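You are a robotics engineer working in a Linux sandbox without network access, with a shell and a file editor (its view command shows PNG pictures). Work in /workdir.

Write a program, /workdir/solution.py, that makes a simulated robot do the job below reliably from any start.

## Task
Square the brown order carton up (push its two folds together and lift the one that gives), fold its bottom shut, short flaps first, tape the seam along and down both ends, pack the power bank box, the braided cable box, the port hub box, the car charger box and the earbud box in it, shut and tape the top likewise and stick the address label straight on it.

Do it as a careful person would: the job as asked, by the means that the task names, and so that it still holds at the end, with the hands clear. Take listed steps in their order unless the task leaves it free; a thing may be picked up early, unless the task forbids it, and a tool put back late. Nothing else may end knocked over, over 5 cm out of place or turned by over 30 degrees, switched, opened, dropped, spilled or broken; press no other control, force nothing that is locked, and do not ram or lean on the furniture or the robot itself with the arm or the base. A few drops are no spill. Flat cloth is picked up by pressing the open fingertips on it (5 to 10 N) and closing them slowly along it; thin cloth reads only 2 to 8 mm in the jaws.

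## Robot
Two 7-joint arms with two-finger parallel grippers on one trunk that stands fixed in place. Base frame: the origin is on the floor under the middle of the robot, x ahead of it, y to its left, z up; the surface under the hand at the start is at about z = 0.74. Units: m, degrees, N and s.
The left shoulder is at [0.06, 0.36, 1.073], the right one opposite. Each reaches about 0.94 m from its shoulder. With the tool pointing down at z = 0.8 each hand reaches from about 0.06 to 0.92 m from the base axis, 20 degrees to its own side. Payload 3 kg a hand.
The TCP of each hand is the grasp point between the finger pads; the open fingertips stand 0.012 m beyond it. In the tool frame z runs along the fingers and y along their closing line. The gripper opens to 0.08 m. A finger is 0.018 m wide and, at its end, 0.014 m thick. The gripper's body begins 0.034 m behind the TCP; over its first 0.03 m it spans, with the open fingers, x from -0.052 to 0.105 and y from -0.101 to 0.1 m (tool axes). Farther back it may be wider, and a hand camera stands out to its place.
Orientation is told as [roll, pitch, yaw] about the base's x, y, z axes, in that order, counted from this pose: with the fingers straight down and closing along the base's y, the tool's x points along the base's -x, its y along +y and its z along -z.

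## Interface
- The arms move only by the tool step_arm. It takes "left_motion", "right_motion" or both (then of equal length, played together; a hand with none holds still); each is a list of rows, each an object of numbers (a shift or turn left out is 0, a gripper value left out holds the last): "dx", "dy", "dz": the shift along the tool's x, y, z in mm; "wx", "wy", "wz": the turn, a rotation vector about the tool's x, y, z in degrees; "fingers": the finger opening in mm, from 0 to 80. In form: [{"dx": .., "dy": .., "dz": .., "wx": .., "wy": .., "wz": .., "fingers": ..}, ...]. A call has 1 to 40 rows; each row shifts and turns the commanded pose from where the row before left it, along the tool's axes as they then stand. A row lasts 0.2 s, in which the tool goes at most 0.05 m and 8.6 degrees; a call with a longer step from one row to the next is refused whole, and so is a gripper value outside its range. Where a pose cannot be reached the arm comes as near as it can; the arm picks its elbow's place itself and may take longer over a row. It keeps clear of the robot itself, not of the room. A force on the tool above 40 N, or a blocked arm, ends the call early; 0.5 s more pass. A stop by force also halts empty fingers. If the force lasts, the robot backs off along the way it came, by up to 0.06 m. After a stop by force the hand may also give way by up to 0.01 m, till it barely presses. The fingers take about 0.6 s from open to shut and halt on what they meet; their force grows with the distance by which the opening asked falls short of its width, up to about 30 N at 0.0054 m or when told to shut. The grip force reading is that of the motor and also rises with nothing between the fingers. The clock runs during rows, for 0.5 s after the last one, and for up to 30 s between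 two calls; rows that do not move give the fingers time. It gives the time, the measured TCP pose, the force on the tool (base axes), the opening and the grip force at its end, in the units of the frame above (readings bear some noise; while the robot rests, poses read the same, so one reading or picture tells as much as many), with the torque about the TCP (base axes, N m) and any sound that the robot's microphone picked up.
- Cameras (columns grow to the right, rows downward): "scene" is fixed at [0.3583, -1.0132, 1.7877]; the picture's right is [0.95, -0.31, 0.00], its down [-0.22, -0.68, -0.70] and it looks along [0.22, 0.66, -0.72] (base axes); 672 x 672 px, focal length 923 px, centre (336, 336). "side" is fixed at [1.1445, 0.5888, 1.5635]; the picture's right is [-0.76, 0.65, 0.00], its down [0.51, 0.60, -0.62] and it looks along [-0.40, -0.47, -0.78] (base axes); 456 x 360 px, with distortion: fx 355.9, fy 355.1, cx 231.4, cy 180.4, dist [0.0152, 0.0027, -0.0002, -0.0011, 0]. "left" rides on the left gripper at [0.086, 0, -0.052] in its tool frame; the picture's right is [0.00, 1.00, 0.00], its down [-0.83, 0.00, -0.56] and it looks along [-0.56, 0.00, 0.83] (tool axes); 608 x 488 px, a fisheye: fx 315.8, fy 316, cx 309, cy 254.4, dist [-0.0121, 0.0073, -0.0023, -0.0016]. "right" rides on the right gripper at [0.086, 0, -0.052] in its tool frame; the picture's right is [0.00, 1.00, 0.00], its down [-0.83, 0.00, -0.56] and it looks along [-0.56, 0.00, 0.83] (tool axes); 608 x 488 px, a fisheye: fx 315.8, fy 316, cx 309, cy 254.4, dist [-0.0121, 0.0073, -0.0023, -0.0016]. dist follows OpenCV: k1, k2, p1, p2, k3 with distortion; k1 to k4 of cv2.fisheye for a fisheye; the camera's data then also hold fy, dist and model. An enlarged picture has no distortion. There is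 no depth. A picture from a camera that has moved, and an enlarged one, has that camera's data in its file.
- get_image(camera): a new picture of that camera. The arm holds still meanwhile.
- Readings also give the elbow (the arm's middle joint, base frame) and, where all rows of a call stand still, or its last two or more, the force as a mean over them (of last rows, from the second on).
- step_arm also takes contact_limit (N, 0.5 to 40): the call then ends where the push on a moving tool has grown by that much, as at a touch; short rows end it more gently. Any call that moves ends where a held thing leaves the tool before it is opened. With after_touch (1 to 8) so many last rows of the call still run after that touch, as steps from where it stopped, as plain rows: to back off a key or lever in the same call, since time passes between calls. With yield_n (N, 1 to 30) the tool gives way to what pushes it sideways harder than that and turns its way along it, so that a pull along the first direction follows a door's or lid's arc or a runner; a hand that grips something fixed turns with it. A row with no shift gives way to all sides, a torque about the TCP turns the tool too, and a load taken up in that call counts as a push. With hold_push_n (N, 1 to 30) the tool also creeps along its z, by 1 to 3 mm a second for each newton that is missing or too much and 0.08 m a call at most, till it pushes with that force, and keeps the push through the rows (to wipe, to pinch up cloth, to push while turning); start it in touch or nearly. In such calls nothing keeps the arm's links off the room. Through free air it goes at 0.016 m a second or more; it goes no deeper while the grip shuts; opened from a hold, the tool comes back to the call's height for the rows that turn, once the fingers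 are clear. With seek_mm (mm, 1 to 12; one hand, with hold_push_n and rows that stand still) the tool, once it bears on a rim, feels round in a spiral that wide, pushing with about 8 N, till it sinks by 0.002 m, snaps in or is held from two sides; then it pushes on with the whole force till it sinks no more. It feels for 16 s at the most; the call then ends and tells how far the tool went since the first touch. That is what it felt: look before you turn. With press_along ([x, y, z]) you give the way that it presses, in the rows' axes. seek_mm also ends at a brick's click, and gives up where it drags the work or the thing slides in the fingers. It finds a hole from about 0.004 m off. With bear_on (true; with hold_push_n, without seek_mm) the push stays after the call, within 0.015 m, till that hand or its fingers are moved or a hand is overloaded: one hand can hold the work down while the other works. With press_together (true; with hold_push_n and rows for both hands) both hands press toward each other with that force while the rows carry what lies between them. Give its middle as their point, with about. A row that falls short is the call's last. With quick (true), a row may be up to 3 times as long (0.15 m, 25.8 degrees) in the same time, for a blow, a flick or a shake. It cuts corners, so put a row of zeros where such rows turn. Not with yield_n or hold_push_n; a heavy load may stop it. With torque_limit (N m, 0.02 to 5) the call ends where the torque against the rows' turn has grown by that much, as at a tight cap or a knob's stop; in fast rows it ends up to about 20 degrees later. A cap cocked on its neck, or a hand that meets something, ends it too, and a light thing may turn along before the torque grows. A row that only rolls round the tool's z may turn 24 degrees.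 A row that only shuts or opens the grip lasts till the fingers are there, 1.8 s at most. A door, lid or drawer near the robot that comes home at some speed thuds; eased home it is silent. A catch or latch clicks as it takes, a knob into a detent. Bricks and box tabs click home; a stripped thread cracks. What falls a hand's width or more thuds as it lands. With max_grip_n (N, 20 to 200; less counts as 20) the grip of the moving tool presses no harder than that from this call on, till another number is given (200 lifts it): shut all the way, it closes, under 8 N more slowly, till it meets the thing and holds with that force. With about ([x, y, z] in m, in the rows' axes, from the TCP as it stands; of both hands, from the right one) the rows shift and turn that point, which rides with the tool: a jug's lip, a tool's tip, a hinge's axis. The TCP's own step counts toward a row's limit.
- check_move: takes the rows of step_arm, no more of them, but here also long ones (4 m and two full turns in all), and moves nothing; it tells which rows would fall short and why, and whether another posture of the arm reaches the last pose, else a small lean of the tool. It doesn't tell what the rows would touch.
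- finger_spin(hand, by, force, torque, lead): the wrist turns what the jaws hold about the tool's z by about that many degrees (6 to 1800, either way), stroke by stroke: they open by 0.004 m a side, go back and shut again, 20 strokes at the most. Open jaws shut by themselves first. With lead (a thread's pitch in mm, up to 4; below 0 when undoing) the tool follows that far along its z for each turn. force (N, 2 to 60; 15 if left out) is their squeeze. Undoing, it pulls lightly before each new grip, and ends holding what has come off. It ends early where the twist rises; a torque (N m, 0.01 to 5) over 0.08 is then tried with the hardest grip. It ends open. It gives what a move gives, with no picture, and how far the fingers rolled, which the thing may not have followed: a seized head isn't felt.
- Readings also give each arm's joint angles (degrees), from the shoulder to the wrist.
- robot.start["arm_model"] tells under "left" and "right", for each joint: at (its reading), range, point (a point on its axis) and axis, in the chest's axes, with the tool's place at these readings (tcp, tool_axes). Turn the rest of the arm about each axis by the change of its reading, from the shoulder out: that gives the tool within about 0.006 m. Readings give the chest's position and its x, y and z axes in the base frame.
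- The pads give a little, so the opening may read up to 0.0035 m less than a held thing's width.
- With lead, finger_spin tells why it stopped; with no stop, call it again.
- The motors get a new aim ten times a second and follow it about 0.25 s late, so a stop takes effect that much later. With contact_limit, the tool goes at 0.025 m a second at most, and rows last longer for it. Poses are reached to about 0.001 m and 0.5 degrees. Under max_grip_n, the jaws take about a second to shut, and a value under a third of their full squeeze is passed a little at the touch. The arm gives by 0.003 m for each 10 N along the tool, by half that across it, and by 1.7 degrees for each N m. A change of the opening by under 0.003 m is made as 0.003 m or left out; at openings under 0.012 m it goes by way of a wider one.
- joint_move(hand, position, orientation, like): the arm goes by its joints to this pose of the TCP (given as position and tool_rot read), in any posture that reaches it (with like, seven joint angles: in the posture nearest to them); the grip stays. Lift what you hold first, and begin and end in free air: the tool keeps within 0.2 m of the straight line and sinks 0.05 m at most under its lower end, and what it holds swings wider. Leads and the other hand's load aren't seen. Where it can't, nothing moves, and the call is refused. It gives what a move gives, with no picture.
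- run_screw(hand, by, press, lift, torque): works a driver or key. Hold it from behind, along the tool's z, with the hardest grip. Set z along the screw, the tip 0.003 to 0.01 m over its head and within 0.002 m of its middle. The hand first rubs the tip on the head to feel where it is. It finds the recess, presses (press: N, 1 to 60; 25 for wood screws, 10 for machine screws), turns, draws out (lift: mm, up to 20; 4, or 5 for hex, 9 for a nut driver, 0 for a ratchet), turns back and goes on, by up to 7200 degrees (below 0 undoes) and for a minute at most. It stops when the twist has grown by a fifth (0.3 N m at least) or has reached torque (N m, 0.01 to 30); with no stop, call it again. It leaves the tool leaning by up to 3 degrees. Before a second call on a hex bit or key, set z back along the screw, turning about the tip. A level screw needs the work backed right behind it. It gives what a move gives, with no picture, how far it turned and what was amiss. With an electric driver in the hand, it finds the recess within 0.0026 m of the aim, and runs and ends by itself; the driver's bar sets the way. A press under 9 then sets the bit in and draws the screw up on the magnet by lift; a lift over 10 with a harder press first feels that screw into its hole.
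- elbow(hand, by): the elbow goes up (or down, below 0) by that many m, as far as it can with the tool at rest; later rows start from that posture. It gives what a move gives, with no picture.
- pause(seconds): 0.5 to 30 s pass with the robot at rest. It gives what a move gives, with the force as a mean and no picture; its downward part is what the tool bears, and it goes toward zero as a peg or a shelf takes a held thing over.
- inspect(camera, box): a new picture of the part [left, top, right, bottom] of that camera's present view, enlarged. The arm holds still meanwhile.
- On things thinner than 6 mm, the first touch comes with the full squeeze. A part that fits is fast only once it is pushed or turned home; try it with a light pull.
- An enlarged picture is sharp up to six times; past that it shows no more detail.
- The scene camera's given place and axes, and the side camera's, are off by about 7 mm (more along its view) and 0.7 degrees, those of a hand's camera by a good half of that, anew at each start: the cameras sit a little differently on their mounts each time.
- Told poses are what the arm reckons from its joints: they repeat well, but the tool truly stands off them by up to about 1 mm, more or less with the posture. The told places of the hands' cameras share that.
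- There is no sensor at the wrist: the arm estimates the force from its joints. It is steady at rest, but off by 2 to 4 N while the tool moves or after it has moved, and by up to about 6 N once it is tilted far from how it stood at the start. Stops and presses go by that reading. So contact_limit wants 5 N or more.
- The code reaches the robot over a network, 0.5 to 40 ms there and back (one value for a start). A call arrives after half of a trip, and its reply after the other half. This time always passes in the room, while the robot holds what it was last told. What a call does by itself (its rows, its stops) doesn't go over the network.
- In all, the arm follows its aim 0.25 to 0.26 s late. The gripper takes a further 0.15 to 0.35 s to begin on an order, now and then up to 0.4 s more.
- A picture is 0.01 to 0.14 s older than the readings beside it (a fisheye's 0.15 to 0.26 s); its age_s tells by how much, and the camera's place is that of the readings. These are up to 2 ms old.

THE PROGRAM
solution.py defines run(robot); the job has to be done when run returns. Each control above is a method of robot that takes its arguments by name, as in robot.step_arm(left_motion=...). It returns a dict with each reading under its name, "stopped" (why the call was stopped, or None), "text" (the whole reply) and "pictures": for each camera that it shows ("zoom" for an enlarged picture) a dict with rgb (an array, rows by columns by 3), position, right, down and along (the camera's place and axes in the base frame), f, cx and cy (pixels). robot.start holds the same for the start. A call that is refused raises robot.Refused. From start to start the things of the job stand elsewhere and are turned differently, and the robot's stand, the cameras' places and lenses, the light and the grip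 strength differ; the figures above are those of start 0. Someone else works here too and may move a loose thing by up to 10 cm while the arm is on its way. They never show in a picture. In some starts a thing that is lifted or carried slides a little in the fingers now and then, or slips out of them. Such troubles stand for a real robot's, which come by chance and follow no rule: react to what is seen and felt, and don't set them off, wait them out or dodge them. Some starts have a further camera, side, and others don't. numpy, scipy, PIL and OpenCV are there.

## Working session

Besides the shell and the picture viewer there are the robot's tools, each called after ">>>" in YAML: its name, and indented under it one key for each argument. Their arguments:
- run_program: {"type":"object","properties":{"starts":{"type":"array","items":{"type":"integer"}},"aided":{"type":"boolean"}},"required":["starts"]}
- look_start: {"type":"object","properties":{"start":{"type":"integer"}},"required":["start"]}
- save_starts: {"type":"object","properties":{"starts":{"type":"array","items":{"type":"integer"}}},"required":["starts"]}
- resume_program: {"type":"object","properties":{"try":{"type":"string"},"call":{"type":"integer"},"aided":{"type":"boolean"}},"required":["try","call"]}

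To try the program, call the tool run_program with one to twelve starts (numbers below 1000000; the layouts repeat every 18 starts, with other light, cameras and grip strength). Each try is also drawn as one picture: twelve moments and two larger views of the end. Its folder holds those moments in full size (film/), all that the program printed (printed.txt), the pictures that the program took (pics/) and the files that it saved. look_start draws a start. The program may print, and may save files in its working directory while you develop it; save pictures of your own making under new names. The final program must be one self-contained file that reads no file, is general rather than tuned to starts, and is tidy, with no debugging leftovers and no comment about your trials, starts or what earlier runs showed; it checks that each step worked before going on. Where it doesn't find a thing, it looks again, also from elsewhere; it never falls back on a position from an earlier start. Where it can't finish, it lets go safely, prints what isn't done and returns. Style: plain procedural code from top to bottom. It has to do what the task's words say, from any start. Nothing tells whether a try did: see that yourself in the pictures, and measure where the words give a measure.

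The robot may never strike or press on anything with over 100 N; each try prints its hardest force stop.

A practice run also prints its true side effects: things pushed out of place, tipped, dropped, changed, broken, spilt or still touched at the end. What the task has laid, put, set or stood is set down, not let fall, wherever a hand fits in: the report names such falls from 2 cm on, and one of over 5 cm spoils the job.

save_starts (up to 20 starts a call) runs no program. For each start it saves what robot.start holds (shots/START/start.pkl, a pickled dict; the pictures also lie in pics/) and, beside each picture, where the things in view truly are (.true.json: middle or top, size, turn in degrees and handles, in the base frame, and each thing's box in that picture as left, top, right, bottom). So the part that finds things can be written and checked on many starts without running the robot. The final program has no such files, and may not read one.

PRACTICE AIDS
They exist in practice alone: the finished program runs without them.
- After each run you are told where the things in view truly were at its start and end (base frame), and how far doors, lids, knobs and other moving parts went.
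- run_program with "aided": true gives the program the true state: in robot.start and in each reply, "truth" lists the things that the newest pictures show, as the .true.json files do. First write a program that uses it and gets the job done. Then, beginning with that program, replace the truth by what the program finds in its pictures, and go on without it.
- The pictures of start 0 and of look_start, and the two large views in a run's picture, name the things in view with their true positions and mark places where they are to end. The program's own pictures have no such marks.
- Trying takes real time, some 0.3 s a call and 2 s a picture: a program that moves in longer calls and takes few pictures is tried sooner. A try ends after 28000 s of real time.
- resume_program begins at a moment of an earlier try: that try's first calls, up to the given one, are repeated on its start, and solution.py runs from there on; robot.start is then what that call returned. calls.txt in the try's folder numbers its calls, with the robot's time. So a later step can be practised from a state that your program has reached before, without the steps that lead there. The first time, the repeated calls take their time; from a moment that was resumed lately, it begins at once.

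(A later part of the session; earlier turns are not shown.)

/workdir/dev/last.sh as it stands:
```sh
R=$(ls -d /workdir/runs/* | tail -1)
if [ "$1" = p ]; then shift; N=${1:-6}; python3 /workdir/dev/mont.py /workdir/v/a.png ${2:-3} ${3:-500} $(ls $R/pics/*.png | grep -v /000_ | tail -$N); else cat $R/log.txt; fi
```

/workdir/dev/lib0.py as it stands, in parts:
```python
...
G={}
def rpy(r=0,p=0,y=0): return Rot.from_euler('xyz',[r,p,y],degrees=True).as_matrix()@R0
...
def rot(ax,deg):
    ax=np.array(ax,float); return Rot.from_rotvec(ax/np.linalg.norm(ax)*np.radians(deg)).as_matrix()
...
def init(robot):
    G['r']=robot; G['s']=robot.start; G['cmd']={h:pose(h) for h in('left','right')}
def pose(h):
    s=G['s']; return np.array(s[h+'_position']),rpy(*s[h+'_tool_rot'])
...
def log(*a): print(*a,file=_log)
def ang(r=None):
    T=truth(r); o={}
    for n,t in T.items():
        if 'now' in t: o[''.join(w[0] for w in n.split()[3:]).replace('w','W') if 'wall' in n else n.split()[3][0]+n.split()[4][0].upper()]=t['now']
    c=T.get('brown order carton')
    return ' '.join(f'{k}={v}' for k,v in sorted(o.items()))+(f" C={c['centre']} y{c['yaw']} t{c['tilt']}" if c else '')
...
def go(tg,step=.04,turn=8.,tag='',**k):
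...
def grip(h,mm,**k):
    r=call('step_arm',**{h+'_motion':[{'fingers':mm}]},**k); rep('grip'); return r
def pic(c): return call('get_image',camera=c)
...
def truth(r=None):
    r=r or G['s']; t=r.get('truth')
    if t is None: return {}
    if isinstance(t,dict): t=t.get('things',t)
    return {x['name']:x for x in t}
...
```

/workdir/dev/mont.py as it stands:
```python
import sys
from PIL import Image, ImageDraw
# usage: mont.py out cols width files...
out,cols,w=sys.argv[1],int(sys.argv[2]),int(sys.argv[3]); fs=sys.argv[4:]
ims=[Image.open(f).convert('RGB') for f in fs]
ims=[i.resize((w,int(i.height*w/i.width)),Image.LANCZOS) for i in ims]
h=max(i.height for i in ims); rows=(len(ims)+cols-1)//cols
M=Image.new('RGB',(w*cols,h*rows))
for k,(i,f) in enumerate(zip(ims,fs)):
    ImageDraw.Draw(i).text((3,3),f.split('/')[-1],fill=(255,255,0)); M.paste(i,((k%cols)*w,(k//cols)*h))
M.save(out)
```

View /workdir/v/a.png

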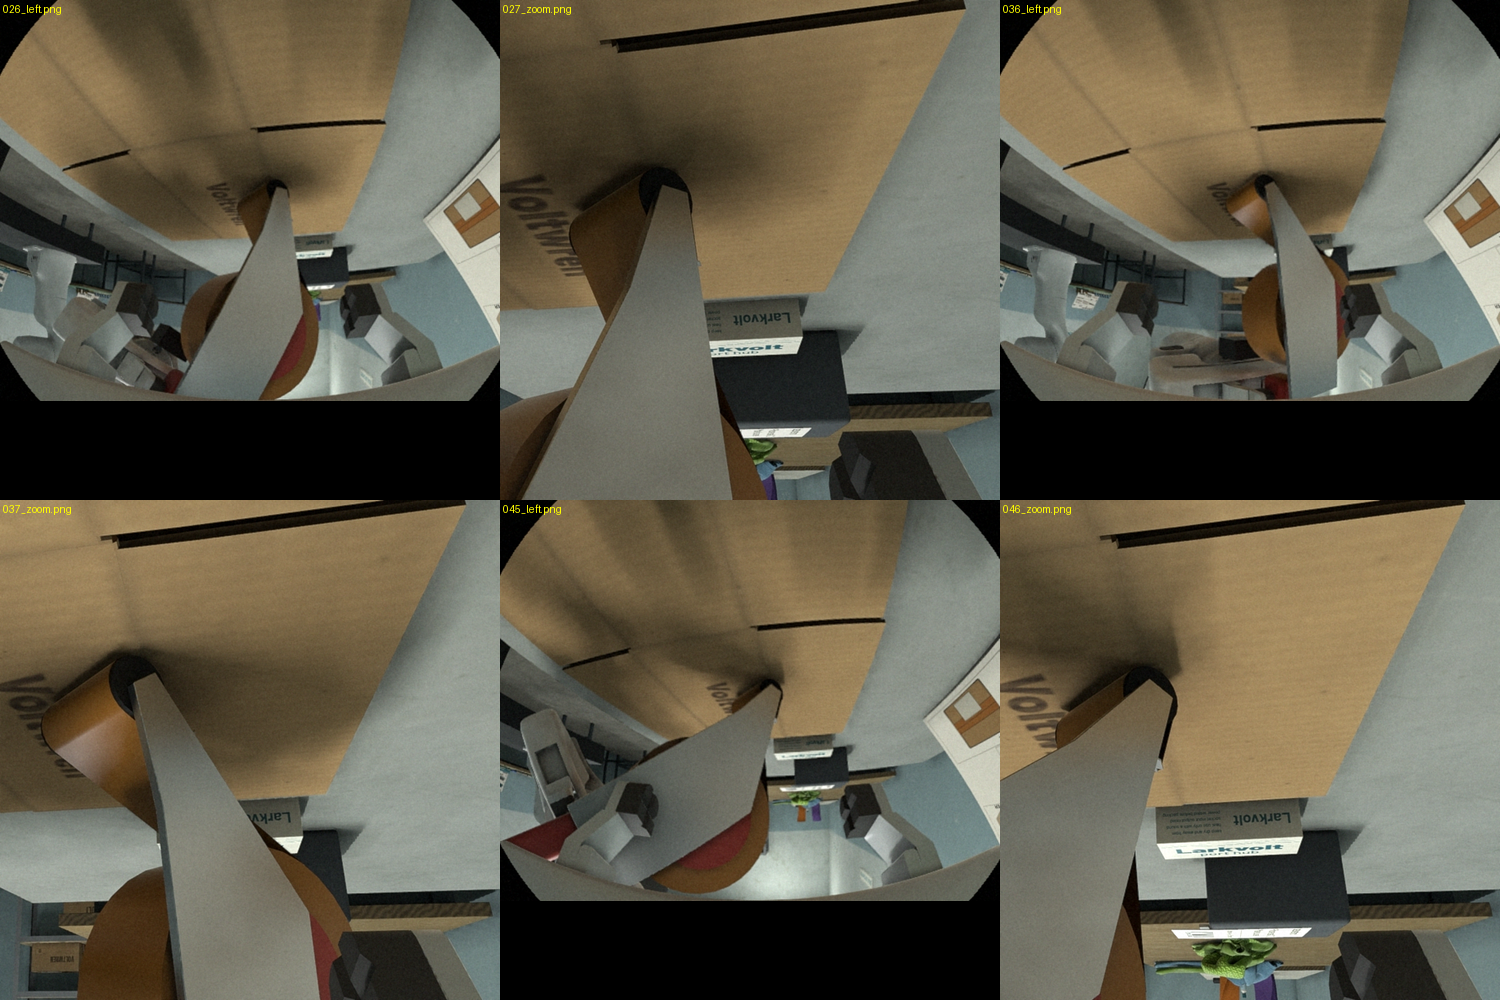

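```bash
cd /workdir; sed -n '/^def zoomat/,$p' runs/010_start11/solution.py | tail -n +7; sed -n '/^def run/,$p' runs/010_start11/solution.py | head -60;  cut -c1-130 runs/010_start11/log.txt | tail -70; cat runs/010_start11/calls.txt | tr '\n' ';'
```

```text
def run(robot):
    init(robot)
    RL,RR=rpy(0,0,-90),rpy(0,0,90)
    go({'left':[([.73,.24,.85],RL,60),([.73,.238,.77],RL)],'right':[([.73,-.24,.85],RR,60),([.73,-.238,.77],RR)]},tag='a')
    pic('scene')
    zl=zr=.7535
    go({'left':([.73,.233,zl],RL),'right':([.73,-.233,zr],RR)},step=.01)
    def both(a,d,sh=0,ro=0,th=0):
        ar,r=np.radians(a),np.radians(ro)
        B=np.array([.73,-.04-sh,.7437]); A=B+.26*np.array([0,np.cos(r),np.sin(r)]); C=B+.18*np.array([0,-np.cos(ar-r),np.sin(ar-r)])
        u=(C-A)/np.linalg.norm(C-A); R=rot([1,0,0],-th)
        o=.004*np.sin(ar/2)
        return {'left':(A+(d-o)*u*[1,1,ro>0]+R@[0,.009,.0098],R@RL),'right':(C-(d-o)*u*[1,1,ro>0]+[0,-.009,.0035],RR)}
    for x in ((2,.017),(6,.017),(12,.012),(20,.007),(30,.005),(40,.004)):
        r=both(*x); go(r,step=.006,tag=f'a{x}')
    pic('scene')
    for x in ((42,.004,.08),(55,.004,.10,3,20),(70,.004,.10,8,30),(80,.004,.1,12,35),(90,.004,.1,16,40),(100,.004,.1,20,45),(110,.004,.1,25,50),(120,.004,.1,30,52)):
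        go(both(*x),step=.01,turn=3,tag=f'a{x}')
        if x[0] in(90,120): pic('scene');pic('side');pic('left')
    for x in ((110,.002,.1,25,50),(100,.002,.1,20,45),(90,.002,.1,14,40),(80,.002,.1,8,35),(70,.002,.1,3,28),(60,.002,.1,0,20),(50,0,.1,0,15)):
        go(both(*x),step=.01,turn=3,tag=f'a{x}')
    pic('scene')
    call('pause',seconds=10); rep()
    r [0.7296, -0.2382, 0.77] [-0.1, 0.0, 90.0] F [-2.3, -0.7, 0.1] w 0.0601 0.0
#3 [] t=4.6 stop=None bB=0.0 bT=0.0 bW=178.0 fB=0.0 fT=0.0 lB=0.0 lT=0.0 lW=2.0 rB=-0.0
    l [0.7294, 0.2336, 0.7532] [-0.1, 0.2, -89.8] F [-0.5, 1.2, 1.1] w 0.0601 0.0
    r [0.7301, -0.2338, 0.7531] [-0.1, 0.0, 89.9] F [0.0, 0.3, -0.7] w 0.0601 0.0
#4 [a(2, 0.017)] t=5.9 stop=None bB=0.0 bT=0.0 bW=178.0 fB=0.0 fT=0.0 lB=0.0 lT=0.0 lW=2.0 rB=-0.0
    l [0.7313, 0.2285, 0.7532] [-0.2, 1.0, -89.9] F [0.0, 30.6, 3.1] w 0.0601 0.2
    r [0.7309, -0.2284, 0.753] [0.0, 0.7, 89.9] F [-1.6, -28.5, 2.3] w 0.0601 0.6
#5 [a(6, 0.017)] t=7.0 stop=None bB=0.0 bT=0.0 bW=174.0 fB=0.0 fT=0.0 lB=0.0 lT=0.0 lW=6.0 rB=-0.0
    l [0.7313, 0.2285, 0.7532] [-0.2, 1.0, -89.9] F [-0.4, 30.8, 3.2] w 0.0601 0.9
    r [0.7313, -0.2278, 0.7656] [0.0, 0.8, 89.9] F [-1.8, -27.5, 3.0] w 0.0601 0.2
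#6 [a(12, 0.012)] t=8.3 stop=None bB=0.0 bT=0.0 bW=168.0 fB=0.0 fT=0.0 lB=0.0 lT=0.0 lW=12.0 rB=-0.0
    l [0.7309, 0.229, 0.7532] [-0.1, 0.6, -89.9] F [0.4, 21.9, 2.3] w 0.0601 0.7
    r [0.7309, -0.2251, 0.7843] [0.0, 0.6, 89.9] F [-1.6, -20.5, 3.7] w 0.0601 0.4
#7 [a(20, 0.007)] t=9.8 stop=None bB=0.0 bT=0.0 bW=159.6 fB=0.0 fT=0.0 lB=0.0 lT=0.0 lW=20.4 rB=-0.0
    l [0.7301, 0.2294, 0.7531] [-0.1, 0.4, -89.9] F [0.2, 14.0, 1.7] w 0.0601 0.1
    r [0.7309, -0.2183, 0.8094] [0.0, 0.3, 89.9] F [-1.1, -12.0, 2.1] w 0.0601 0.1
#8 [a(30, 0.005)] t=11.6 stop=None bB=0.0 bT=0.0 bW=149.7 fB=0.0 fT=0.0 lB=0.0 lT=0.0 lW=30.3 rB=-0.0
    l [0.7302, 0.23, 0.753] [-0.1, 0.2, -89.8] F [-0.1, 10.4, 1.2] w 0.0601 0.0
    r [0.7307, -0.2056, 0.8377] [-0.1, 0.2, 89.9] F [-1.2, -9.6, 3.8] w 0.0601 0.1
#9 [a(40, 0.004)] t=13.3 stop=None bB=0.0 bT=0.0 bW=139.7 fB=0.0 fT=0.0 lB=0.0 lT=0.0 lW=40.4 rB=-0.0
    l [0.7297, 0.2305, 0.7528] [0.0, 0.2, -89.8] F [0.1, 8.9, 1.0] w 0.0601 0.0
    r [0.7307, -0.1879, 0.8637] [0.0, 0.1, 90.0] F [-0.7, -5.5, 2.7] w 0.0601 0.1
#11 [a(42, 0.004, 0.08)] t=15.4 stop=None bB=0.0 bT=0.0 bW=137.3 fB=0.0 fT=0.0 lB=0.0 lT=0.0 lW=42.7 rB=-0.0
    l [0.7299, 0.1504, 0.7529] [-0.1, 0.3, -89.9] F [0.2, 10.1, 0.2] w 0.0601 0.0
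    r [0.7303, -0.2632, 0.8691] [-0.1, 0.1, 90.0] F [-1.6, -6.1, 3.1] w 0.0601 0.2
#12 [a(55, 0.004, 0.1, 3, 20)] t=17.3 stop=None bB=0.0 bT=0.0 bW=124.2 fB=0.0 fT=0.0 lB=0.0 lT=0.0 lW=55.8 rB=-0.0
    l [0.7299, 0.1326, 0.7626] [0.1, -19.8, -90.0] F [0.6, 7.4, -1.7] w 0.0601 0.0
    r [0.7301, -0.2598, 0.8897] [0.0, 0.1, 90.0] F [-1.6, -5.1, 3.5] w 0.0601 0.1
#13 [a(70, 0.004, 0.1, 8, 30)] t=18.6 stop=None bB=0.0 bT=0.0 bW=108.2 fB=0.0 fT=0.0 lB=0.0 lT=0.0 lW=71.8 rB=-0.0
    l [0.7295, 0.1293, 0.7828] [0.2, -29.7, -90.1] F [0.1, 4.8, -2.7] w 0.0601 0.3
    r [0.7298, -0.233, 0.9057] [0.0, 0.1, 90.0] F [-0.1, -2.0, 1.4] w 0.0601 0.2
#14 [a(80, 0.004, 0.1, 12, 35)] t=19.5 stop=None bB=0.0 bT=0.0 bW=97.6 fB=0.0 fT=0.0 lB=0.0 lT=0.0 lW=82.4 rB=-0.0
    l [0.7294, 0.1265, 0.8008] [-0.1, -34.9, -90.0] F [-0.2, 3.3, -0.3] w 0.0601 0.1
    r [0.7298, -0.215, 0.9134] [-0.1, 0.0, 89.9] F [-2.2, -2.5, 1.6] w 0.0601 0.0
#15 [a(90, 0.004, 0.1, 16, 40)] t=20.4 stop=None bB=0.0 bT=0.0 bW=87.9 fB=0.0 fT=0.0 lB=0.0 lT=0.0 lW=92.1 rB=-0.0
    l [0.7303, 0.1223, 0.8173] [-0.2, -39.7, -90.0] F [0.1, 4.0, -1.8] w 0.0601 0.2
    r [0.73, -0.1975, 0.9195] [-0.1, 0.0, 89.9] F [-2.0, -1.8, 0.7] w 0.0601 0.3
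#19 [a(100, 0.004, 0.1, 20, 45)] t=21.4 stop=None bT=0.0 bW=77.9 lB=0.0 lT=0.0 lW=102.1 rB=-0.0 rT=-0.0 rW=102.1 C=[0.73, -0.02, 0
    l [0.7298, 0.1169, 0.8327] [0.0, -44.8, -90.1] F [0.9, 3.6, -0.1] w 0.0601 0.3
    r [0.7301, -0.1791, 0.9241] [-0.1, 0.0, 89.9] F [-1.3, -1.2, 0.7] w 0.0601 0.2
#20 [a(110, 0.004, 0.1, 25, 50)] t=22.6 stop=None bT=0.0 bW=68.1 lB=0.0 lT=0.0 lW=111.9 rB=-0.0 rT=-0.0 rW=111.9 C=[0.73, -0.024, 
    l [0.7297, 0.1097, 0.8524] [0.1, -49.9, -90.0] F [0.0, 4.5, -0.9] w 0.0601 0.2
    r [0.7298, -0.1634, 0.9261] [-0.1, 0.0, 89.9] F [-2.5, -1.8, 0.8] w 0.0601 0.3
#21 [a(120, 0.004, 0.1, 30, 52)] t=23.7 stop=None bT=0.0 bW=57.9 lB=0.0 lT=0.0 lW=122.1 rB=-0.0 rT=-0.0 rW=122.1 C=[0.73, -0.029, 
    l [0.7299, 0.099, 0.8719] [0.1, -51.7, -90.1] F [0.9, 4.8, -1.1] w 0.0601 0.1
    r [0.7296, -0.1482, 0.9266] [-0.1, 0.0, 89.9] F [-1.6, -0.7, 0.4] w 0.0601 0.2
#25 [a(110, 0.002, 0.1, 25, 50)] t=24.9 stop=None bB=0.0 bW=69.3 lB=0.0 lT=0.0 lW=110.7 rB=-0.0 rT=-0.0 rW=110.7 C=[0.73, -0.022, 
    l [0.7298, 0.1111, 0.8516] [-0.1, -49.9, -89.9] F [0.9, 3.6, -1.1] w 0.0601 0.3
    r [0.7302, -0.1658, 0.9268] [-0.1, 0.0, 90.0] F [-0.4, -0.9, -0.6] w 0.0601 0.3
#26 [a(100, 0.002, 0.1, 20, 45)] t=26.0 stop=None bB=0.0 bW=79.0 lB=0.0 lT=0.0 lW=101.0 rB=-0.0 rT=-0.0 rW=101.0 C=[0.73, -0.018, 
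    l [0.7298, 0.1193, 0.832] [0.1, -45.2, -90.1] F [0.5, 3.2, -0.9] w 0.0601 0.0
    r [0.7299, -0.1808, 0.9249] [-0.1, 0.0, 89.9] F [0.3, -0.5, 1.1] w 0.0601 0.1
#27 [a(90, 0.002, 0.1, 14, 40)] t=27.1 stop=None bT=0.0 bW=89.1 lB=0.0 lT=0.0 lW=90.9 rB=-0.0 rT=-0.0 rW=90.9 C=[0.73, -0.014, 0.7
    l [0.7299, 0.1274, 0.8072] [0.1, -40.0, -90.0] F [0.8, 4.4, -0.6] w 0.0601 0.0
    r [0.7303, -0.193, 0.9224] [-0.1, 0.0, 89.9] F [-0.2, -0.5, 1.4] w 0.0601 0.4
#28 [a(80, 0.002, 0.1, 8, 35)] t=28.2 stop=None bT=0.0 bW=98.4 lB=0.0 lT=0.0 lW=81.6 rB=-0.0 rT=-0.0 rW=81.6 C=[0.73, -0.013, 0.75
    l [0.7299, 0.1313, 0.783] [-0.3, -34.3, -89.8] F [-1.4, 3.6, 1.8] w 0.0601 0.1
    r [0.7297, -0.2047, 0.9183] [-0.1, 0.0, 89.9] F [-0.9, -1.2, 0.9] w 0.0601 0.3
#29 [a(70, 0.002, 0.1, 3, 28)] t=29.3 stop=None bT=0.0 bW=111.0 lB=0.0 lT=0.0 lW=69.0 rB=-0.0 rT=-0.0 rW=69.0 C=[0.729, -0.013, 0.
    l [0.7309, 0.1335, 0.7648] [-0.1, -26.3, -89.5] F [-1.0, 1.6, 7.9] w 0.0601 0.0
    r [0.7296, -0.2197, 0.913] [-0.1, 0.0, 89.9] F [-1.3, -2.5, -0.1] w 0.0601 0.1
#30 [a(60, 0.002, 0.1, 0, 20)] t=30.4 stop=None bT=0.0 bW=117.8 lB=0.0 lT=0.0 lW=62.2 rB=-0.0 rT=-0.0 rW=62.2 C=[0.729, -0.012, 0.
    l [0.7307, 0.1331, 0.7545] [0.0, -19.6, -90.0] F [-3.4, 4.6, 12.5] w 0.0601 0.1
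    r [0.7297, -0.2387, 0.903] [-0.1, 0.0, 89.9] F [-1.3, -1.2, 1.7] w 0.0601 0.0
#31 [a(50, 0, 0.1, 0, 15)] t=31.7 stop=None bT=0.0 bW=128.7 lB=0.0 lT=0.0 lW=51.3 rB=-0.0 rT=-0.0 rW=51.3 C=[0.729, -0.012, 0.742]
    l [0.7302, 0.132, 0.7541] [0.0, -15.2, -89.8] F [-0.1, 0.0, 5.7] w 0.0601 0.1
    r [0.73, -0.2661, 0.8853] [-0.1, -0.1, 89.9] F [-0.2, -0.2, 1.0] w 0.0601 0.1
#33 [] t=42.3 stop=None bT=0.0 bW=128.9 lB=0.0 lT=0.0 lW=51.1 rB=-0.0 rT=-0.0 rW=51.1 C=[0.729, -0.011, 0.742] y-90.0 t0
    l [0.7302, 0.132, 0.7541] [0.0, -15.2, -89.8] F [-0.3, -0.3, 5.7] w 0.0601 0.1
    r [0.73, -0.2662, 0.8849] [-0.1, 0.0, 89.9] F [-0.2, -0.3, 1.4] w 0.0601 0.0
1 3.7 s step_arm;2 3.7 s get_image;3 4.6 s step_arm;4 5.9 s step_arm;5 7.0 s step_arm;6 8.3 s step_arm;7 9.8 s step_arm;8 11.6 s step_arm;9 13.3 s step_arm;10 13.3 s get_image;11 15.4 s step_arm;12 17.3 s step_arm;13 18.6 s step_arm;14 19.5 s step_arm;15 20.4 s step_arm;16 20.4 s get_image;17 20.4 s get_image;18 20.5 s get_image;19 21.4 s step_arm;20 22.6 s step_arm;21 23.7 s step_arm;22 23.7 s get_image;23 23.8 s get_image;24 23.8 s get_image;25 24.9 s step_arm;26 26.0 s step_arm;27 27.1 s step_arm;28 28.2 s step_arm;29 29.3 s step_arm;30 30.4 s step_arm;31 31.7 s step_arm;32 31.7 s get_image;33 42.3 s pause;
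```

View /workdir/runs/010_start11/film.png

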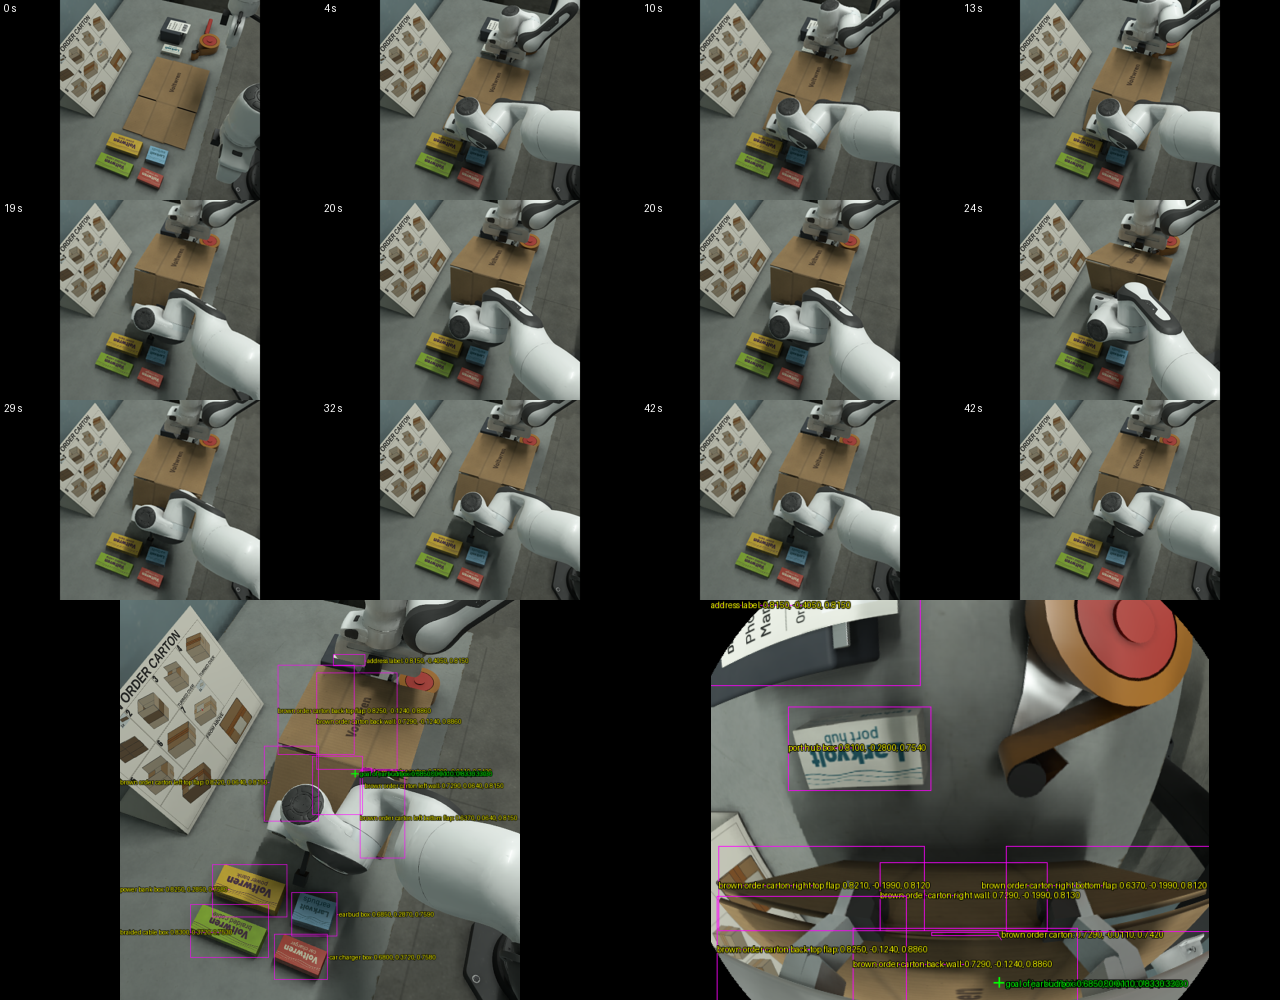

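```bash
cd /workdir; cat >> dev/lib0.py <<'EOF'
def walls():
    T=truth(); return {n.replace('brown order carton ',''):t['centre'] for n,t in T.items() if 'carton' in n}
EOF
cat > dev/e1.py <<'EOF'
def run(robot):
    init(robot); G['q']=1
    RL,RR=rpy(0,0,-90),rpy(0,0,90)
    go({'left':[([.73,.24,.85],RL,60),([.73,.238,.77],RL)],'right':[([.73,-.24,.85],RR,60),([.73,-.238,.77],RR)]},tag='a')
    zl=zr=.7535
    go({'left':([.73,.233,zl],RL),'right':([.73,-.233,zr],RR)},step=.01)
    def both(a,d,sh=0,ro=0,th=0):
        ar,r=np.radians(a),np.radians(ro)
        B=np.array([.73,-.04-sh,.7437]); A=B+.26*np.array([0,np.cos(r),np.sin(r)]); C=B+.18*np.array([0,-np.cos(ar-r),np.sin(ar-r)])
        u=(C-A)/np.linalg.norm(C-A); R=rot([1,0,0],-th)
        o=.004*np.sin(ar/2)
        return {'left':(A+(d-o)*u*[1,1,ro>0]+R@[0,.009,.0098],R@RL),'right':(C-(d-o)*u*[1,1,ro>0]+[0,-.009,.0035],RR)}
    def seq(xs,**k):
        w=[both(*x) for x in xs]; go({h:[x[h] for x in w] for h in w[0]},**k)
    seq(((2,.017),(6,.017),(12,.012),(20,.007),(30,.005),(40,.004)),step=.006)
    seq(((42,.004,.08),(55,.004,.10,3,20),(70,.004,.10,8,30),(80,.004,.1,12,35),(90,.004,.1,16,40),(100,.004,.1,20,45),(110,.004,.1,25,50),(120,.004,.1,30,52)),step=.01,turn=3)
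    seq(((110,.002,.1,25,50),(100,.002,.1,20,45),(90,.002,.1,14,40),(80,.002,.1,9,35),(70,.002,.1,5,28),(60,.002,.1,2,20),(50,0,.1,1,15),(38,-.01,.1,1,10)),step=.01,turn=3)
    pl,pr=pose('left')[0],pose('right')[0]
    go({'left':[(pl+[0,.01,.05],RL),([.6,.15,1.0],RL)],'right':[(pr+[0,-.02,.03],RR),([.65,-.35,1.05],RR)]})
    pic('scene'); log(ang(),walls())
    RH=rot([0,1,0],-90)@RL
    go({'left':([.53,-.052,.868],RH,50)})
    pic('scene'); pic('left')
    go({'left':([.608,-.052,.868],RH,50)},step=.02)
    grip('left',0); pic('scene')
    go({'left':([.608,-.052,.90],RH)},step=.01)
    go({'left':([.608,-.0,.97],RH)},step=.02); pic('scene')
    go({'left':([.70,.05,1.04],rot([0,1,0],-45)@RL)},step=.02,turn=5); pic('scene')
    go({'left':([.80,.05,1.04],RL)},step=.02,turn=5); pic('scene'); log(ang(),walls())
    go({'left':([.80,.05,1.001],RL)},step=.01); pic('scene'); log(ang(),walls())
EOF
cat dev/lib0.py dev/e1.py > solution.py
```

```text
(no output)
```

>>> run_program:
  starts: [11]
  aided: true

```text
start 11: the program crashed; ended at 25 s after 7 calls; force stops 0; side effects: none; picture: runs/016_start11/film.png
truly, at the start (base frame, m): brown order carton middle [0.73, 0.09, 0.742], turned -90.0 degrees; power bank box middle [0.825, 0.285, 0.758], turned 1.0 degrees; brown order carton inside top [0.685, 0.09, 0.833], turned -90.0 degrees; braided cable box middle [0.83, 0.372, 0.753], turned -1.0 degrees; port hub box middle [0.81, -0.28, 0.754], turned 1.0 degrees; car charger box middle [0.68, 0.372, 0.758], turned -2.0 degrees; earbud box middle [0.685, 0.285, 0.759], turned 2.0 degrees; address label middle [0.815, -0.405, 0.815], turned -90.0 degrees; brown order carton left bottom flap middle [0.638, 0.13, 0.749], turned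 to 0.0 degrees (shut 90.0, open 0.0); brown order carton back bottom flap middle [0.634, -0.09, 0.752], turned to 0.0 degrees (shut 90.0, open 0.0); brown order carton right bottom flap middle [0.638, -0.13, 0.745], turned to -0.0 degrees (shut 90.0, open 0.0); brown order carton front bottom flap middle [0.634, 0.09, 0.742], turned to 0.0 degrees (shut 90.0, open 0.0); brown order carton back wall middle [0.73, -0.09, 0.752], turned to 178.0 degrees (shut 90.0, open 0.0); brown order carton left wall middle [0.73, 0.13, 0.749], turned to 2.0 degrees (shut 90.0, open 0.0); brown order carton back top flap middle [0.826, -0.09, 0.752], turned to 0.0 degrees (shut 90.0, open 0.0); red tape gun middle [0.646, -0.416, 0.769], turned 92.0 degrees
truly, at the end (base frame, m): brown order carton middle [0.73, -0.012, 0.742], turned -90.0 degrees; power bank box middle [0.825, 0.285, 0.758], turned 1.0 degrees; brown order carton inside top [0.686, -0.012, 0.833], turned -90.0 degrees; braided cable box middle [0.83, 0.372, 0.753], turned -1.0 degrees; port hub box middle [0.81, -0.28, 0.754], turned 1.0 degrees; car charger box middle [0.68, 0.372, 0.758], turned -2.0 degrees; earbud box middle [0.685, 0.285, 0.759], turned 2.0 degrees; address label middle [0.815, -0.405, 0.815], turned -90.0 degrees; brown order carton left bottom flap middle [0.638, 0.052, 0.805], turned to 0.0 degrees (shut 90.0, open 0.0); brown order carton left wall middle [0.73, 0.052, 0.805], turned to 42.0 degrees (shut 90.0, open 0.0); brown order carton back bottom flap middle [0.634, -0.146, 0.866], turned to 0.1 degrees (shut 90.0, open 0.0); brown order carton right bottom flap middle [0.638, -0.21, 0.802], turned to -0.0 degrees (shut 90.0, open 0.0); brown order carton back wall middle [0.73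, -0.146, 0.866], turned to 138.0 degrees (shut 90.0, open 0.0); red tape gun middle [0.646, -0.416, 0.769], turned 92.0 degrees; brown order carton right wall middle [0.73, -0.211, 0.803], turned to 42.0 degrees (shut 90.0, open 0.0); brown order carton front bottom flap middle [0.634, -0.012, 0.742], turned to 0.0 degrees (shut 90.0, open 0.0)
truly, parts that move: brown order carton left bottom flap turns from 90 (shut) to 0 (open) degrees: 0 at the start, 0 to 0 on the way, 0 at the end; brown order carton back bottom flap turns from 90 (shut) to 0 (open) degrees: 0 at the start, 0 to 0.1 on the way, 0.1 at the end; brown order carton right bottom flap turns from 90 (shut) to 0 (open) degrees: -0 at the start, -0 to -0 on the way, -0 at the end; brown order carton front bottom flap turns from 90 (shut) to 0 (open) degrees: 0 at the start, 0 to 0 on the way, 0 at the end; brown order carton back wall turns from 90 (shut) to 0 (open) degrees: 178 at the start, 58 to 178 on the way, 138 at the end; brown order carton left wall turns from 90 (shut) to 0 (open) degrees: 2 at the start, 2 to 122 on the way, 42 at the end; brown order carton back top flap turns from 90 (shut) to 0 (open) degrees: 0 at the start, 0 to 0 on the way, 0 at the end; brown order carton left top flap turns from 90 (shut) to 0 (open) degrees: 0 at the start, 0 to 0 on the way, 0 at the end
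Traceback (most recent call last):
  File "solution.py", line 136, in run
    pic('scene'); log(ang(),walls())
                            ~~~~~^^
  File "solution.py", line 116, in walls
    T=truth(); return {n.replace('brown order carton ',''):t['centre'] for n,t in T.items() if 'carton' in n}
                                                           ~^^^^^^^^^^
KeyError: 'centre'
```

```bash
cd /workdir; sh dev/last.sh | cut -c1-420 | tail -32; sh dev/last.sh p 8 4 450
```

```text
#1 [a] t=3.5 stop=None bB=0.0 bT=0.0 bW=178.0 lB=0.0 lT=0.0 lW=2.0 rB=-0.0 C=[0.73, 0.09, 0.742] y-90.0 t0
    l [0.7303, 0.2374, 0.7691] [0.0, 0.1, -89.9] F [0.9, 1.1, 0.6] w 0.0601 0.0 q [2, 48, 9, 93, -10, 39, -73]
    r [0.7302, -0.2379, 0.7705] [0.0, -0.2, 89.9] F [-1.5, -0.7, 1.6] w 0.0601 0.0 q [3, 47, 7, 93, -8, 38, -74]
#2 [] t=4.4 stop=None bB=0.0 bT=0.0 bW=178.0 fT=0.0 lB=0.0 lT=0.0 lW=2.0 rB=-0.0 C=[0.73, 0.09, 0.742] y-90.0 t0
    l [0.7303, 0.233, 0.7538] [0.0, 0.1, -89.9] F [0.4, 1.4, 0.8] w 0.0601 0.0 q [2, 50, 8, 92, -11, 38, -72]
    r [0.7298, -0.2334, 0.7536] [0.0, -0.1, 89.9] F [-0.5, 1.2, -0.9] w 0.0601 0.1 q [4, 50, 7, 92, -8, 37, -74]
#3 [] t=10.6 stop=None bT=0.0 bW=139.9 fB=0.0 fT=0.0 lB=0.0 lT=0.0 lW=40.1 rB=-0.0 C=[0.731, 0.09, 0.742] y-90.0 t0
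    l [0.7301, 0.2304, 0.7526] [-0.1, 0.3, -89.9] F [-0.8, 8.2, 2.1] w 0.0601 0.0 q [3, 50, 8, 92, -11, 38, -72]
    r [0.7305, -0.1885, 0.8634] [0.1, 0.0, 89.9] F [-0.4, -6.9, 3.6] w 0.0601 0.3 q [6, 39, 9, 92, -7, 48, -71]
#4 [] t=17.3 stop=None bB=0.0 bT=0.0 bW=58.0 fB=0.0 lB=0.0 lT=0.0 lW=122.0 rB=-0.0 C=[0.73, -0.029, 0.806] y-90.0 t30
    l [0.7297, 0.0988, 0.8721] [0.3, -52.0, -90.3] F [0.1, 5.6, -1.2] w 0.0601 0.0 q [-27, 58, 50, 95, 18, 36, -100]
    r [0.7298, -0.1485, 0.9271] [0.0, 0.0, 89.9] F [-1.3, -2.4, 0.7] w 0.0601 0.0 q [8, 36, 11, 88, -7, 56, -68]
#5 [] t=23.0 stop=None bW=138.0 fB=0.0 lB=0.0 lT=0.0 lW=42.0 rB=-0.0 C=[0.73, -0.012, 0.742] y-90.0 t0
    l [0.73, 0.1426, 0.7535] [-0.2, -9.9, -89.8] F [-1.5, 1.5, 3.1] w 0.0598 0.1 q [3, 53, 15, 88, -4, 36, -73]
    r [0.7294, -0.3026, 0.8579] [0.0, -0.1, 90.0] F [-2.1, -0.3, 0.4] w 0.0601 0.0 q [-1, 36, 7, 98, -5, 45, -81]
#6 [] t=25.2 stop=None bB=0.1 bW=138.0 fB=0.0 lB=0.0 lT=0.0 lW=42.0 rB=-0.0 C=[0.73, -0.012, 0.742] y-90.0 t0
    l [0.5991, 0.151, 0.9996] [0.1, 0.1, -90.0] F [1.3, 0.1, 1.0] w 0.0601 0.0 q [6, 9, 15, 117, -3, 53, -66]
    r [0.6499, -0.3487, 1.0501] [0.0, -0.1, 89.9] F [-0.5, 0.1, -0.2] w 0.0601 0.1 q [-6, 8, 8, 111, -1, 60, -87]
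```

View /workdir/v/a.png

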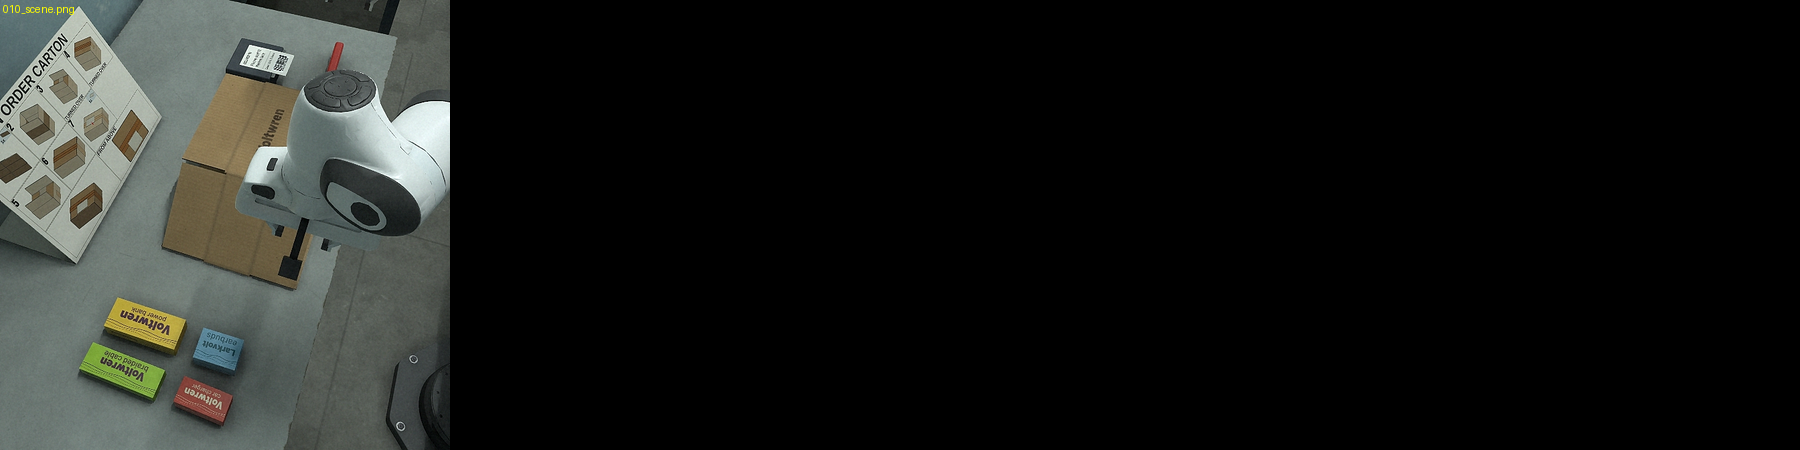

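```bash
cd /workdir; sed -i "s/for n,t in T.items() if 'carton' in n}/for n,t in T.items() if 'carton' in n and 'centre' in t and 'wall' in n}/" dev/lib0.py; cp dev/e1.py dev/e_open.py
cat > dev/e1.py <<'EOF'
def run(robot):
    init(robot); G['q']=1; G['hands']=['left']
    RL,RR=rpy(0,0,-90),rpy(0,0,90)
    RH=rot([0,1,0],-90)@RL
    go({'left':([.53,-.052,.868],RH,50)})
    pic('left')
    go({'left':([.608,-.052,.868],RH,50)},step=.02)
    grip('left',0); pic('scene')
    go({'left':([.608,-.052,.90],RH)},step=.01)
    go({'left':([.608,-.0,.97],RH)},step=.02); pic('scene')
    go({'left':([.70,.05,1.04],rot([0,1,0],-45)@RL)},step=.02,turn=5); pic('scene')
    go({'left':([.80,.05,1.04],RL)},step=.02,turn=5); pic('scene'); log(ang(),walls())
    go({'left':([.80,.05,1.001],RL)},step=.01); pic('scene'); log(ang(),walls())
EOF
cat dev/lib0.py dev/e1.py > solution.py
```

```text
(no output)
```

>>> resume_program:
  try: "016_start11"
  call: 7
  aided: true

```text
start 11: the program ran to its end; ended at 40 s after 14 calls; force stops 0; side effects: order carton back bottom is still touched; picture: runs/017_start11/film.png
truly, at the start (base frame, m): brown order carton middle [0.73, 0.09, 0.742], turned -90.0 degrees; power bank box middle [0.825, 0.285, 0.758], turned 1.0 degrees; brown order carton inside top [0.685, 0.09, 0.833], turned -90.0 degrees; braided cable box middle [0.83, 0.372, 0.753], turned -1.0 degrees; port hub box middle [0.81, -0.28, 0.754], turned 1.0 degrees; car charger box middle [0.68, 0.372, 0.758], turned -2.0 degrees; earbud box middle [0.685, 0.285, 0.759], turned 2.0 degrees; address label middle [0.815, -0.405, 0.815], turned -90.0 degrees; brown order carton left bottom flap middle [0.638, 0.13, 0.749], turned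 to 0.0 degrees (shut 90.0, open 0.0); brown order carton back bottom flap middle [0.634, -0.09, 0.752], turned to 0.0 degrees (shut 90.0, open 0.0); brown order carton right bottom flap middle [0.638, -0.13, 0.745], turned to -0.0 degrees (shut 90.0, open 0.0); brown order carton front bottom flap middle [0.634, 0.09, 0.742], turned to 0.0 degrees (shut 90.0, open 0.0); brown order carton back wall middle [0.73, -0.09, 0.752], turned to 178.0 degrees (shut 90.0, open 0.0); brown order carton left wall middle [0.73, 0.13, 0.749], turned to 2.0 degrees (shut 90.0, open 0.0); brown order carton back top flap middle [0.826, -0.09, 0.752], turned to 0.0 degrees (shut 90.0, open 0.0); red tape gun middle [0.646, -0.416, 0.769], turned 92.0 degrees
truly, at the end (base frame, m): brown order carton middle [0.637, 0.042, 0.891], turned -90.0 degrees; power bank box middle [0.825, 0.285, 0.758], turned 1.0 degrees; brown order carton inside top [0.724, 0.041, 0.945], turned -90.0 degrees; braided cable box middle [0.83, 0.372, 0.753], turned -1.0 degrees; port hub box middle [0.81, -0.28, 0.754], turned 1.0 degrees; car charger box middle [0.68, 0.372, 0.758], turned -2.0 degrees; earbud box middle [0.685, 0.285, 0.759], turned 2.0 degrees; address label middle [0.815, -0.405, 0.815], turned -90.0 degrees; brown order carton back bottom flap middle [0.794, -0.042, 1.002], turned to -3.6 degrees (shut 90.0, open 0.0); brown order carton left bottom flap middle [0.71, 0.13, 0.995], turned to 0.0 degrees (shut 90.0, open 0.0); brown order carton back wall middle [0.801, -0.039, 0.906], turned to 116.7 degrees (shut 90.0, open 0.0); brown order carton left wall middle [0.72, 0.133, 0.903], turned to 63.3 degrees (shut 90.0, open 0.0); brown order carton front bottom flap middle [0.627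, 0.039, 0.987], turned to 0.0 degrees (shut 90.0, open 0.0); brown order carton right bottom flap middle [0.709, -0.133, 0.987], turned to -0.6 degrees (shut 90.0, open 0.0); brown order carton back top flap middle [0.811, -0.036, 0.81], turned to 0.1 degrees (shut 90.0, open 0.0); brown order carton right wall middle [0.719, -0.13, 0.895], turned to 63.3 degrees (shut 90.0, open 0.0)
truly, parts that move: brown order carton left bottom flap turns from 90 (shut) to 0 (open) degrees: 0 at the start, 0 to 0 on the way, 0 at the end; brown order carton back bottom flap turns from 90 (shut) to 0 (open) degrees: 0 at the start, -5.1 to 1.3 on the way, -3.6 at the end; brown order carton right bottom flap turns from 90 (shut) to 0 (open) degrees: -0 at the start, -0.6 to -0 on the way, -0.6 at the end; brown order carton front bottom flap turns from 90 (shut) to 0 (open) degrees: 0 at the start, 0 to 0 on the way, 0 at the end; brown order carton back wall turns from 90 (shut) to 0 (open) degrees: 178 at the start, 58 to 178 on the way, 116.7 at the end; brown order carton left wall turns from 90 (shut) to 0 (open) degrees: 2 at the start, 2 to 122 on the way, 63.3 at the end; brown order carton back top flap turns from 90 (shut) to 0 (open) degrees: 0 at the start, 0 to 0.1 on the way, 0.1 at the end; brown order carton left top flap turns from 90 (shut) to 0 (open) degrees: 0 at the start, 0 to 0 on the way, 0 at the end
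```

```bash
cd /workdir; sh dev/last.sh | cut -c1-420 | tail -32; sh dev/last.sh p 6 3 450
```

```text
#1 [] t=28.2 stop=None bB=0.1 bT=0.1 bW=138.0 fB=0.0 lB=0.0 lW=42.0 rB=-0.0 C=[0.73, -0.012, 0.742] y-90.0 t0
    l [0.5301, -0.0525, 0.8686] [90.1, -0.2, -90.0] F [-1.0, -0.9, -0.6] w 0.05 0.0 q [52, 35, 3, 123, -123, 79, 71]
#3 [] t=29.5 stop=None bB=0.1 bT=0.1 bW=138.0 fB=0.0 lB=0.0 lW=42.0 rB=-0.0 rW=42.0 C=[0.73, -0.012, 0.742] y-90.0 t0
    l [0.6083, -0.0522, 0.8681] [90.0, 0.0, -89.8] F [-1.8, -1.2, -0.5] w 0.05 0.1 q [47, 40, 0, 113, -128, 73, 69]
#4 [grip] t=30.8 stop=None bB=-0.0 bT=0.1 bW=137.0 fB=0.0 lB=0.0 lW=43.0 rB=-0.0 rW=43.0 C=[0.73, -0.014, 0.742] y-90.0 t0
    l [0.6084, -0.052, 0.8681] [89.9, 0.0, -89.8] F [-1.6, -1.0, -0.4] w 0.0032 25.8 q [47, 40, 0, 113, -128, 73, 69]
#6 [] t=32.1 stop=None bB=-0.0 bT=0.1 bW=121.3 fB=0.0 lB=0.0 lW=58.7 rB=-0.0 rW=58.7 C=[0.729, -0.052, 0.742] y-90.0 t0
    l [0.6077, -0.0518, 0.8996] [89.8, 0.0, -89.8] F [0.0, -0.9, -0.5] w 0.0032 25.7 q [47, 36, 0, 115, -128, 71, 67]
#7 [] t=33.6 stop=None bB=1.3 bT=0.1 bW=110.1 fB=0.0 lB=0.0 lT=0.0 lW=69.9 rB=-0.0 C=[0.724, -0.031, 0.795] y-90.0 t2
    l [0.6083, 0.0, 0.9699] [89.6, 0.2, -89.9] F [-0.5, -2.3, -0.9] w 0.0032 26.0 q [45, 22, -1, 125, -131, 66, 66]
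#9 [] t=36.0 stop=None bB=-5.1 bT=0.1 bW=112.9 fB=0.0 lB=0.0 lT=0.0 lW=67.1 rB=-0.0 C=[0.684, 0.027, 0.827] y-90.0 t39
    l [0.7008, 0.0506, 1.0395] [45.2, -0.1, -90.2] F [-0.2, -1.2, 0.8] w 0.0032 26.5 q [24, 18, 0, 109, -62, 19, -10]
#11 [] t=38.7 stop=None bB=-3.6 bT=0.1 bW=116.7 fB=0.0 lB=0.0 lW=63.3 rB=-0.6 rW=63.3 C=[0.638, 0.042, 0.899] y-90.0 t84
    l [0.793, 0.0513, 1.0385] [2.5, 0.0, -90.1] F [0.7, 1.0, -1.5] w 0.0032 25.9 q [18, 61, 15, 28, -14, 89, -64]
     ['left hand out of reach, approached as far as the arm can: row 9 (row 9: the arm is stretched; short by 0.008 m and 3.0 degrees)']
bB=-3.6 bT=0.1 bW=116.7 fB=0.0 lB=0.0 lW=63.3 rB=-0.6 rW=63.3 C=[0.639, 0.042, 0.899] y-90.0 t84 {'back wall': [0.802, -0.039, 0.915], 'left wall': [0.721, 0.133, 0.911], 'right wall': [0.72, -0.13, 0.903]}
#13 [] t=39.8 stop=None bB=-3.6 bT=0.1 bW=116.7 fB=0.0 lB=0.0 lW=63.3 rB=-0.6 rW=63.3 C=[0.637, 0.042, 0.891] y-90.0 t84
    l [0.7927, 0.0513, 1.0299] [2.0, 0.0, -90.1] F [0.3, 1.4, -1.0] w 0.0032 25.9 q [19, 65, 13, 22, -13, 91, -65]
     ['left hand out of reach, approached as far as the arm can: row 2 (row 2: the arm is stretched; short by 0.01 m and 1.0 degrees)']
bB=-3.6 bT=0.1 bW=116.7 fB=0.0 lB=0.0 lW=63.3 rB=-0.6 rW=63.3 C=[0.637, 0.042, 0.891] y-90.0 t84 {'back wall': [0.801, -0.039, 0.906], 'left wall': [0.72, 0.133, 0.903], 'right wall': [0.719, -0.13, 0.895]}
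```

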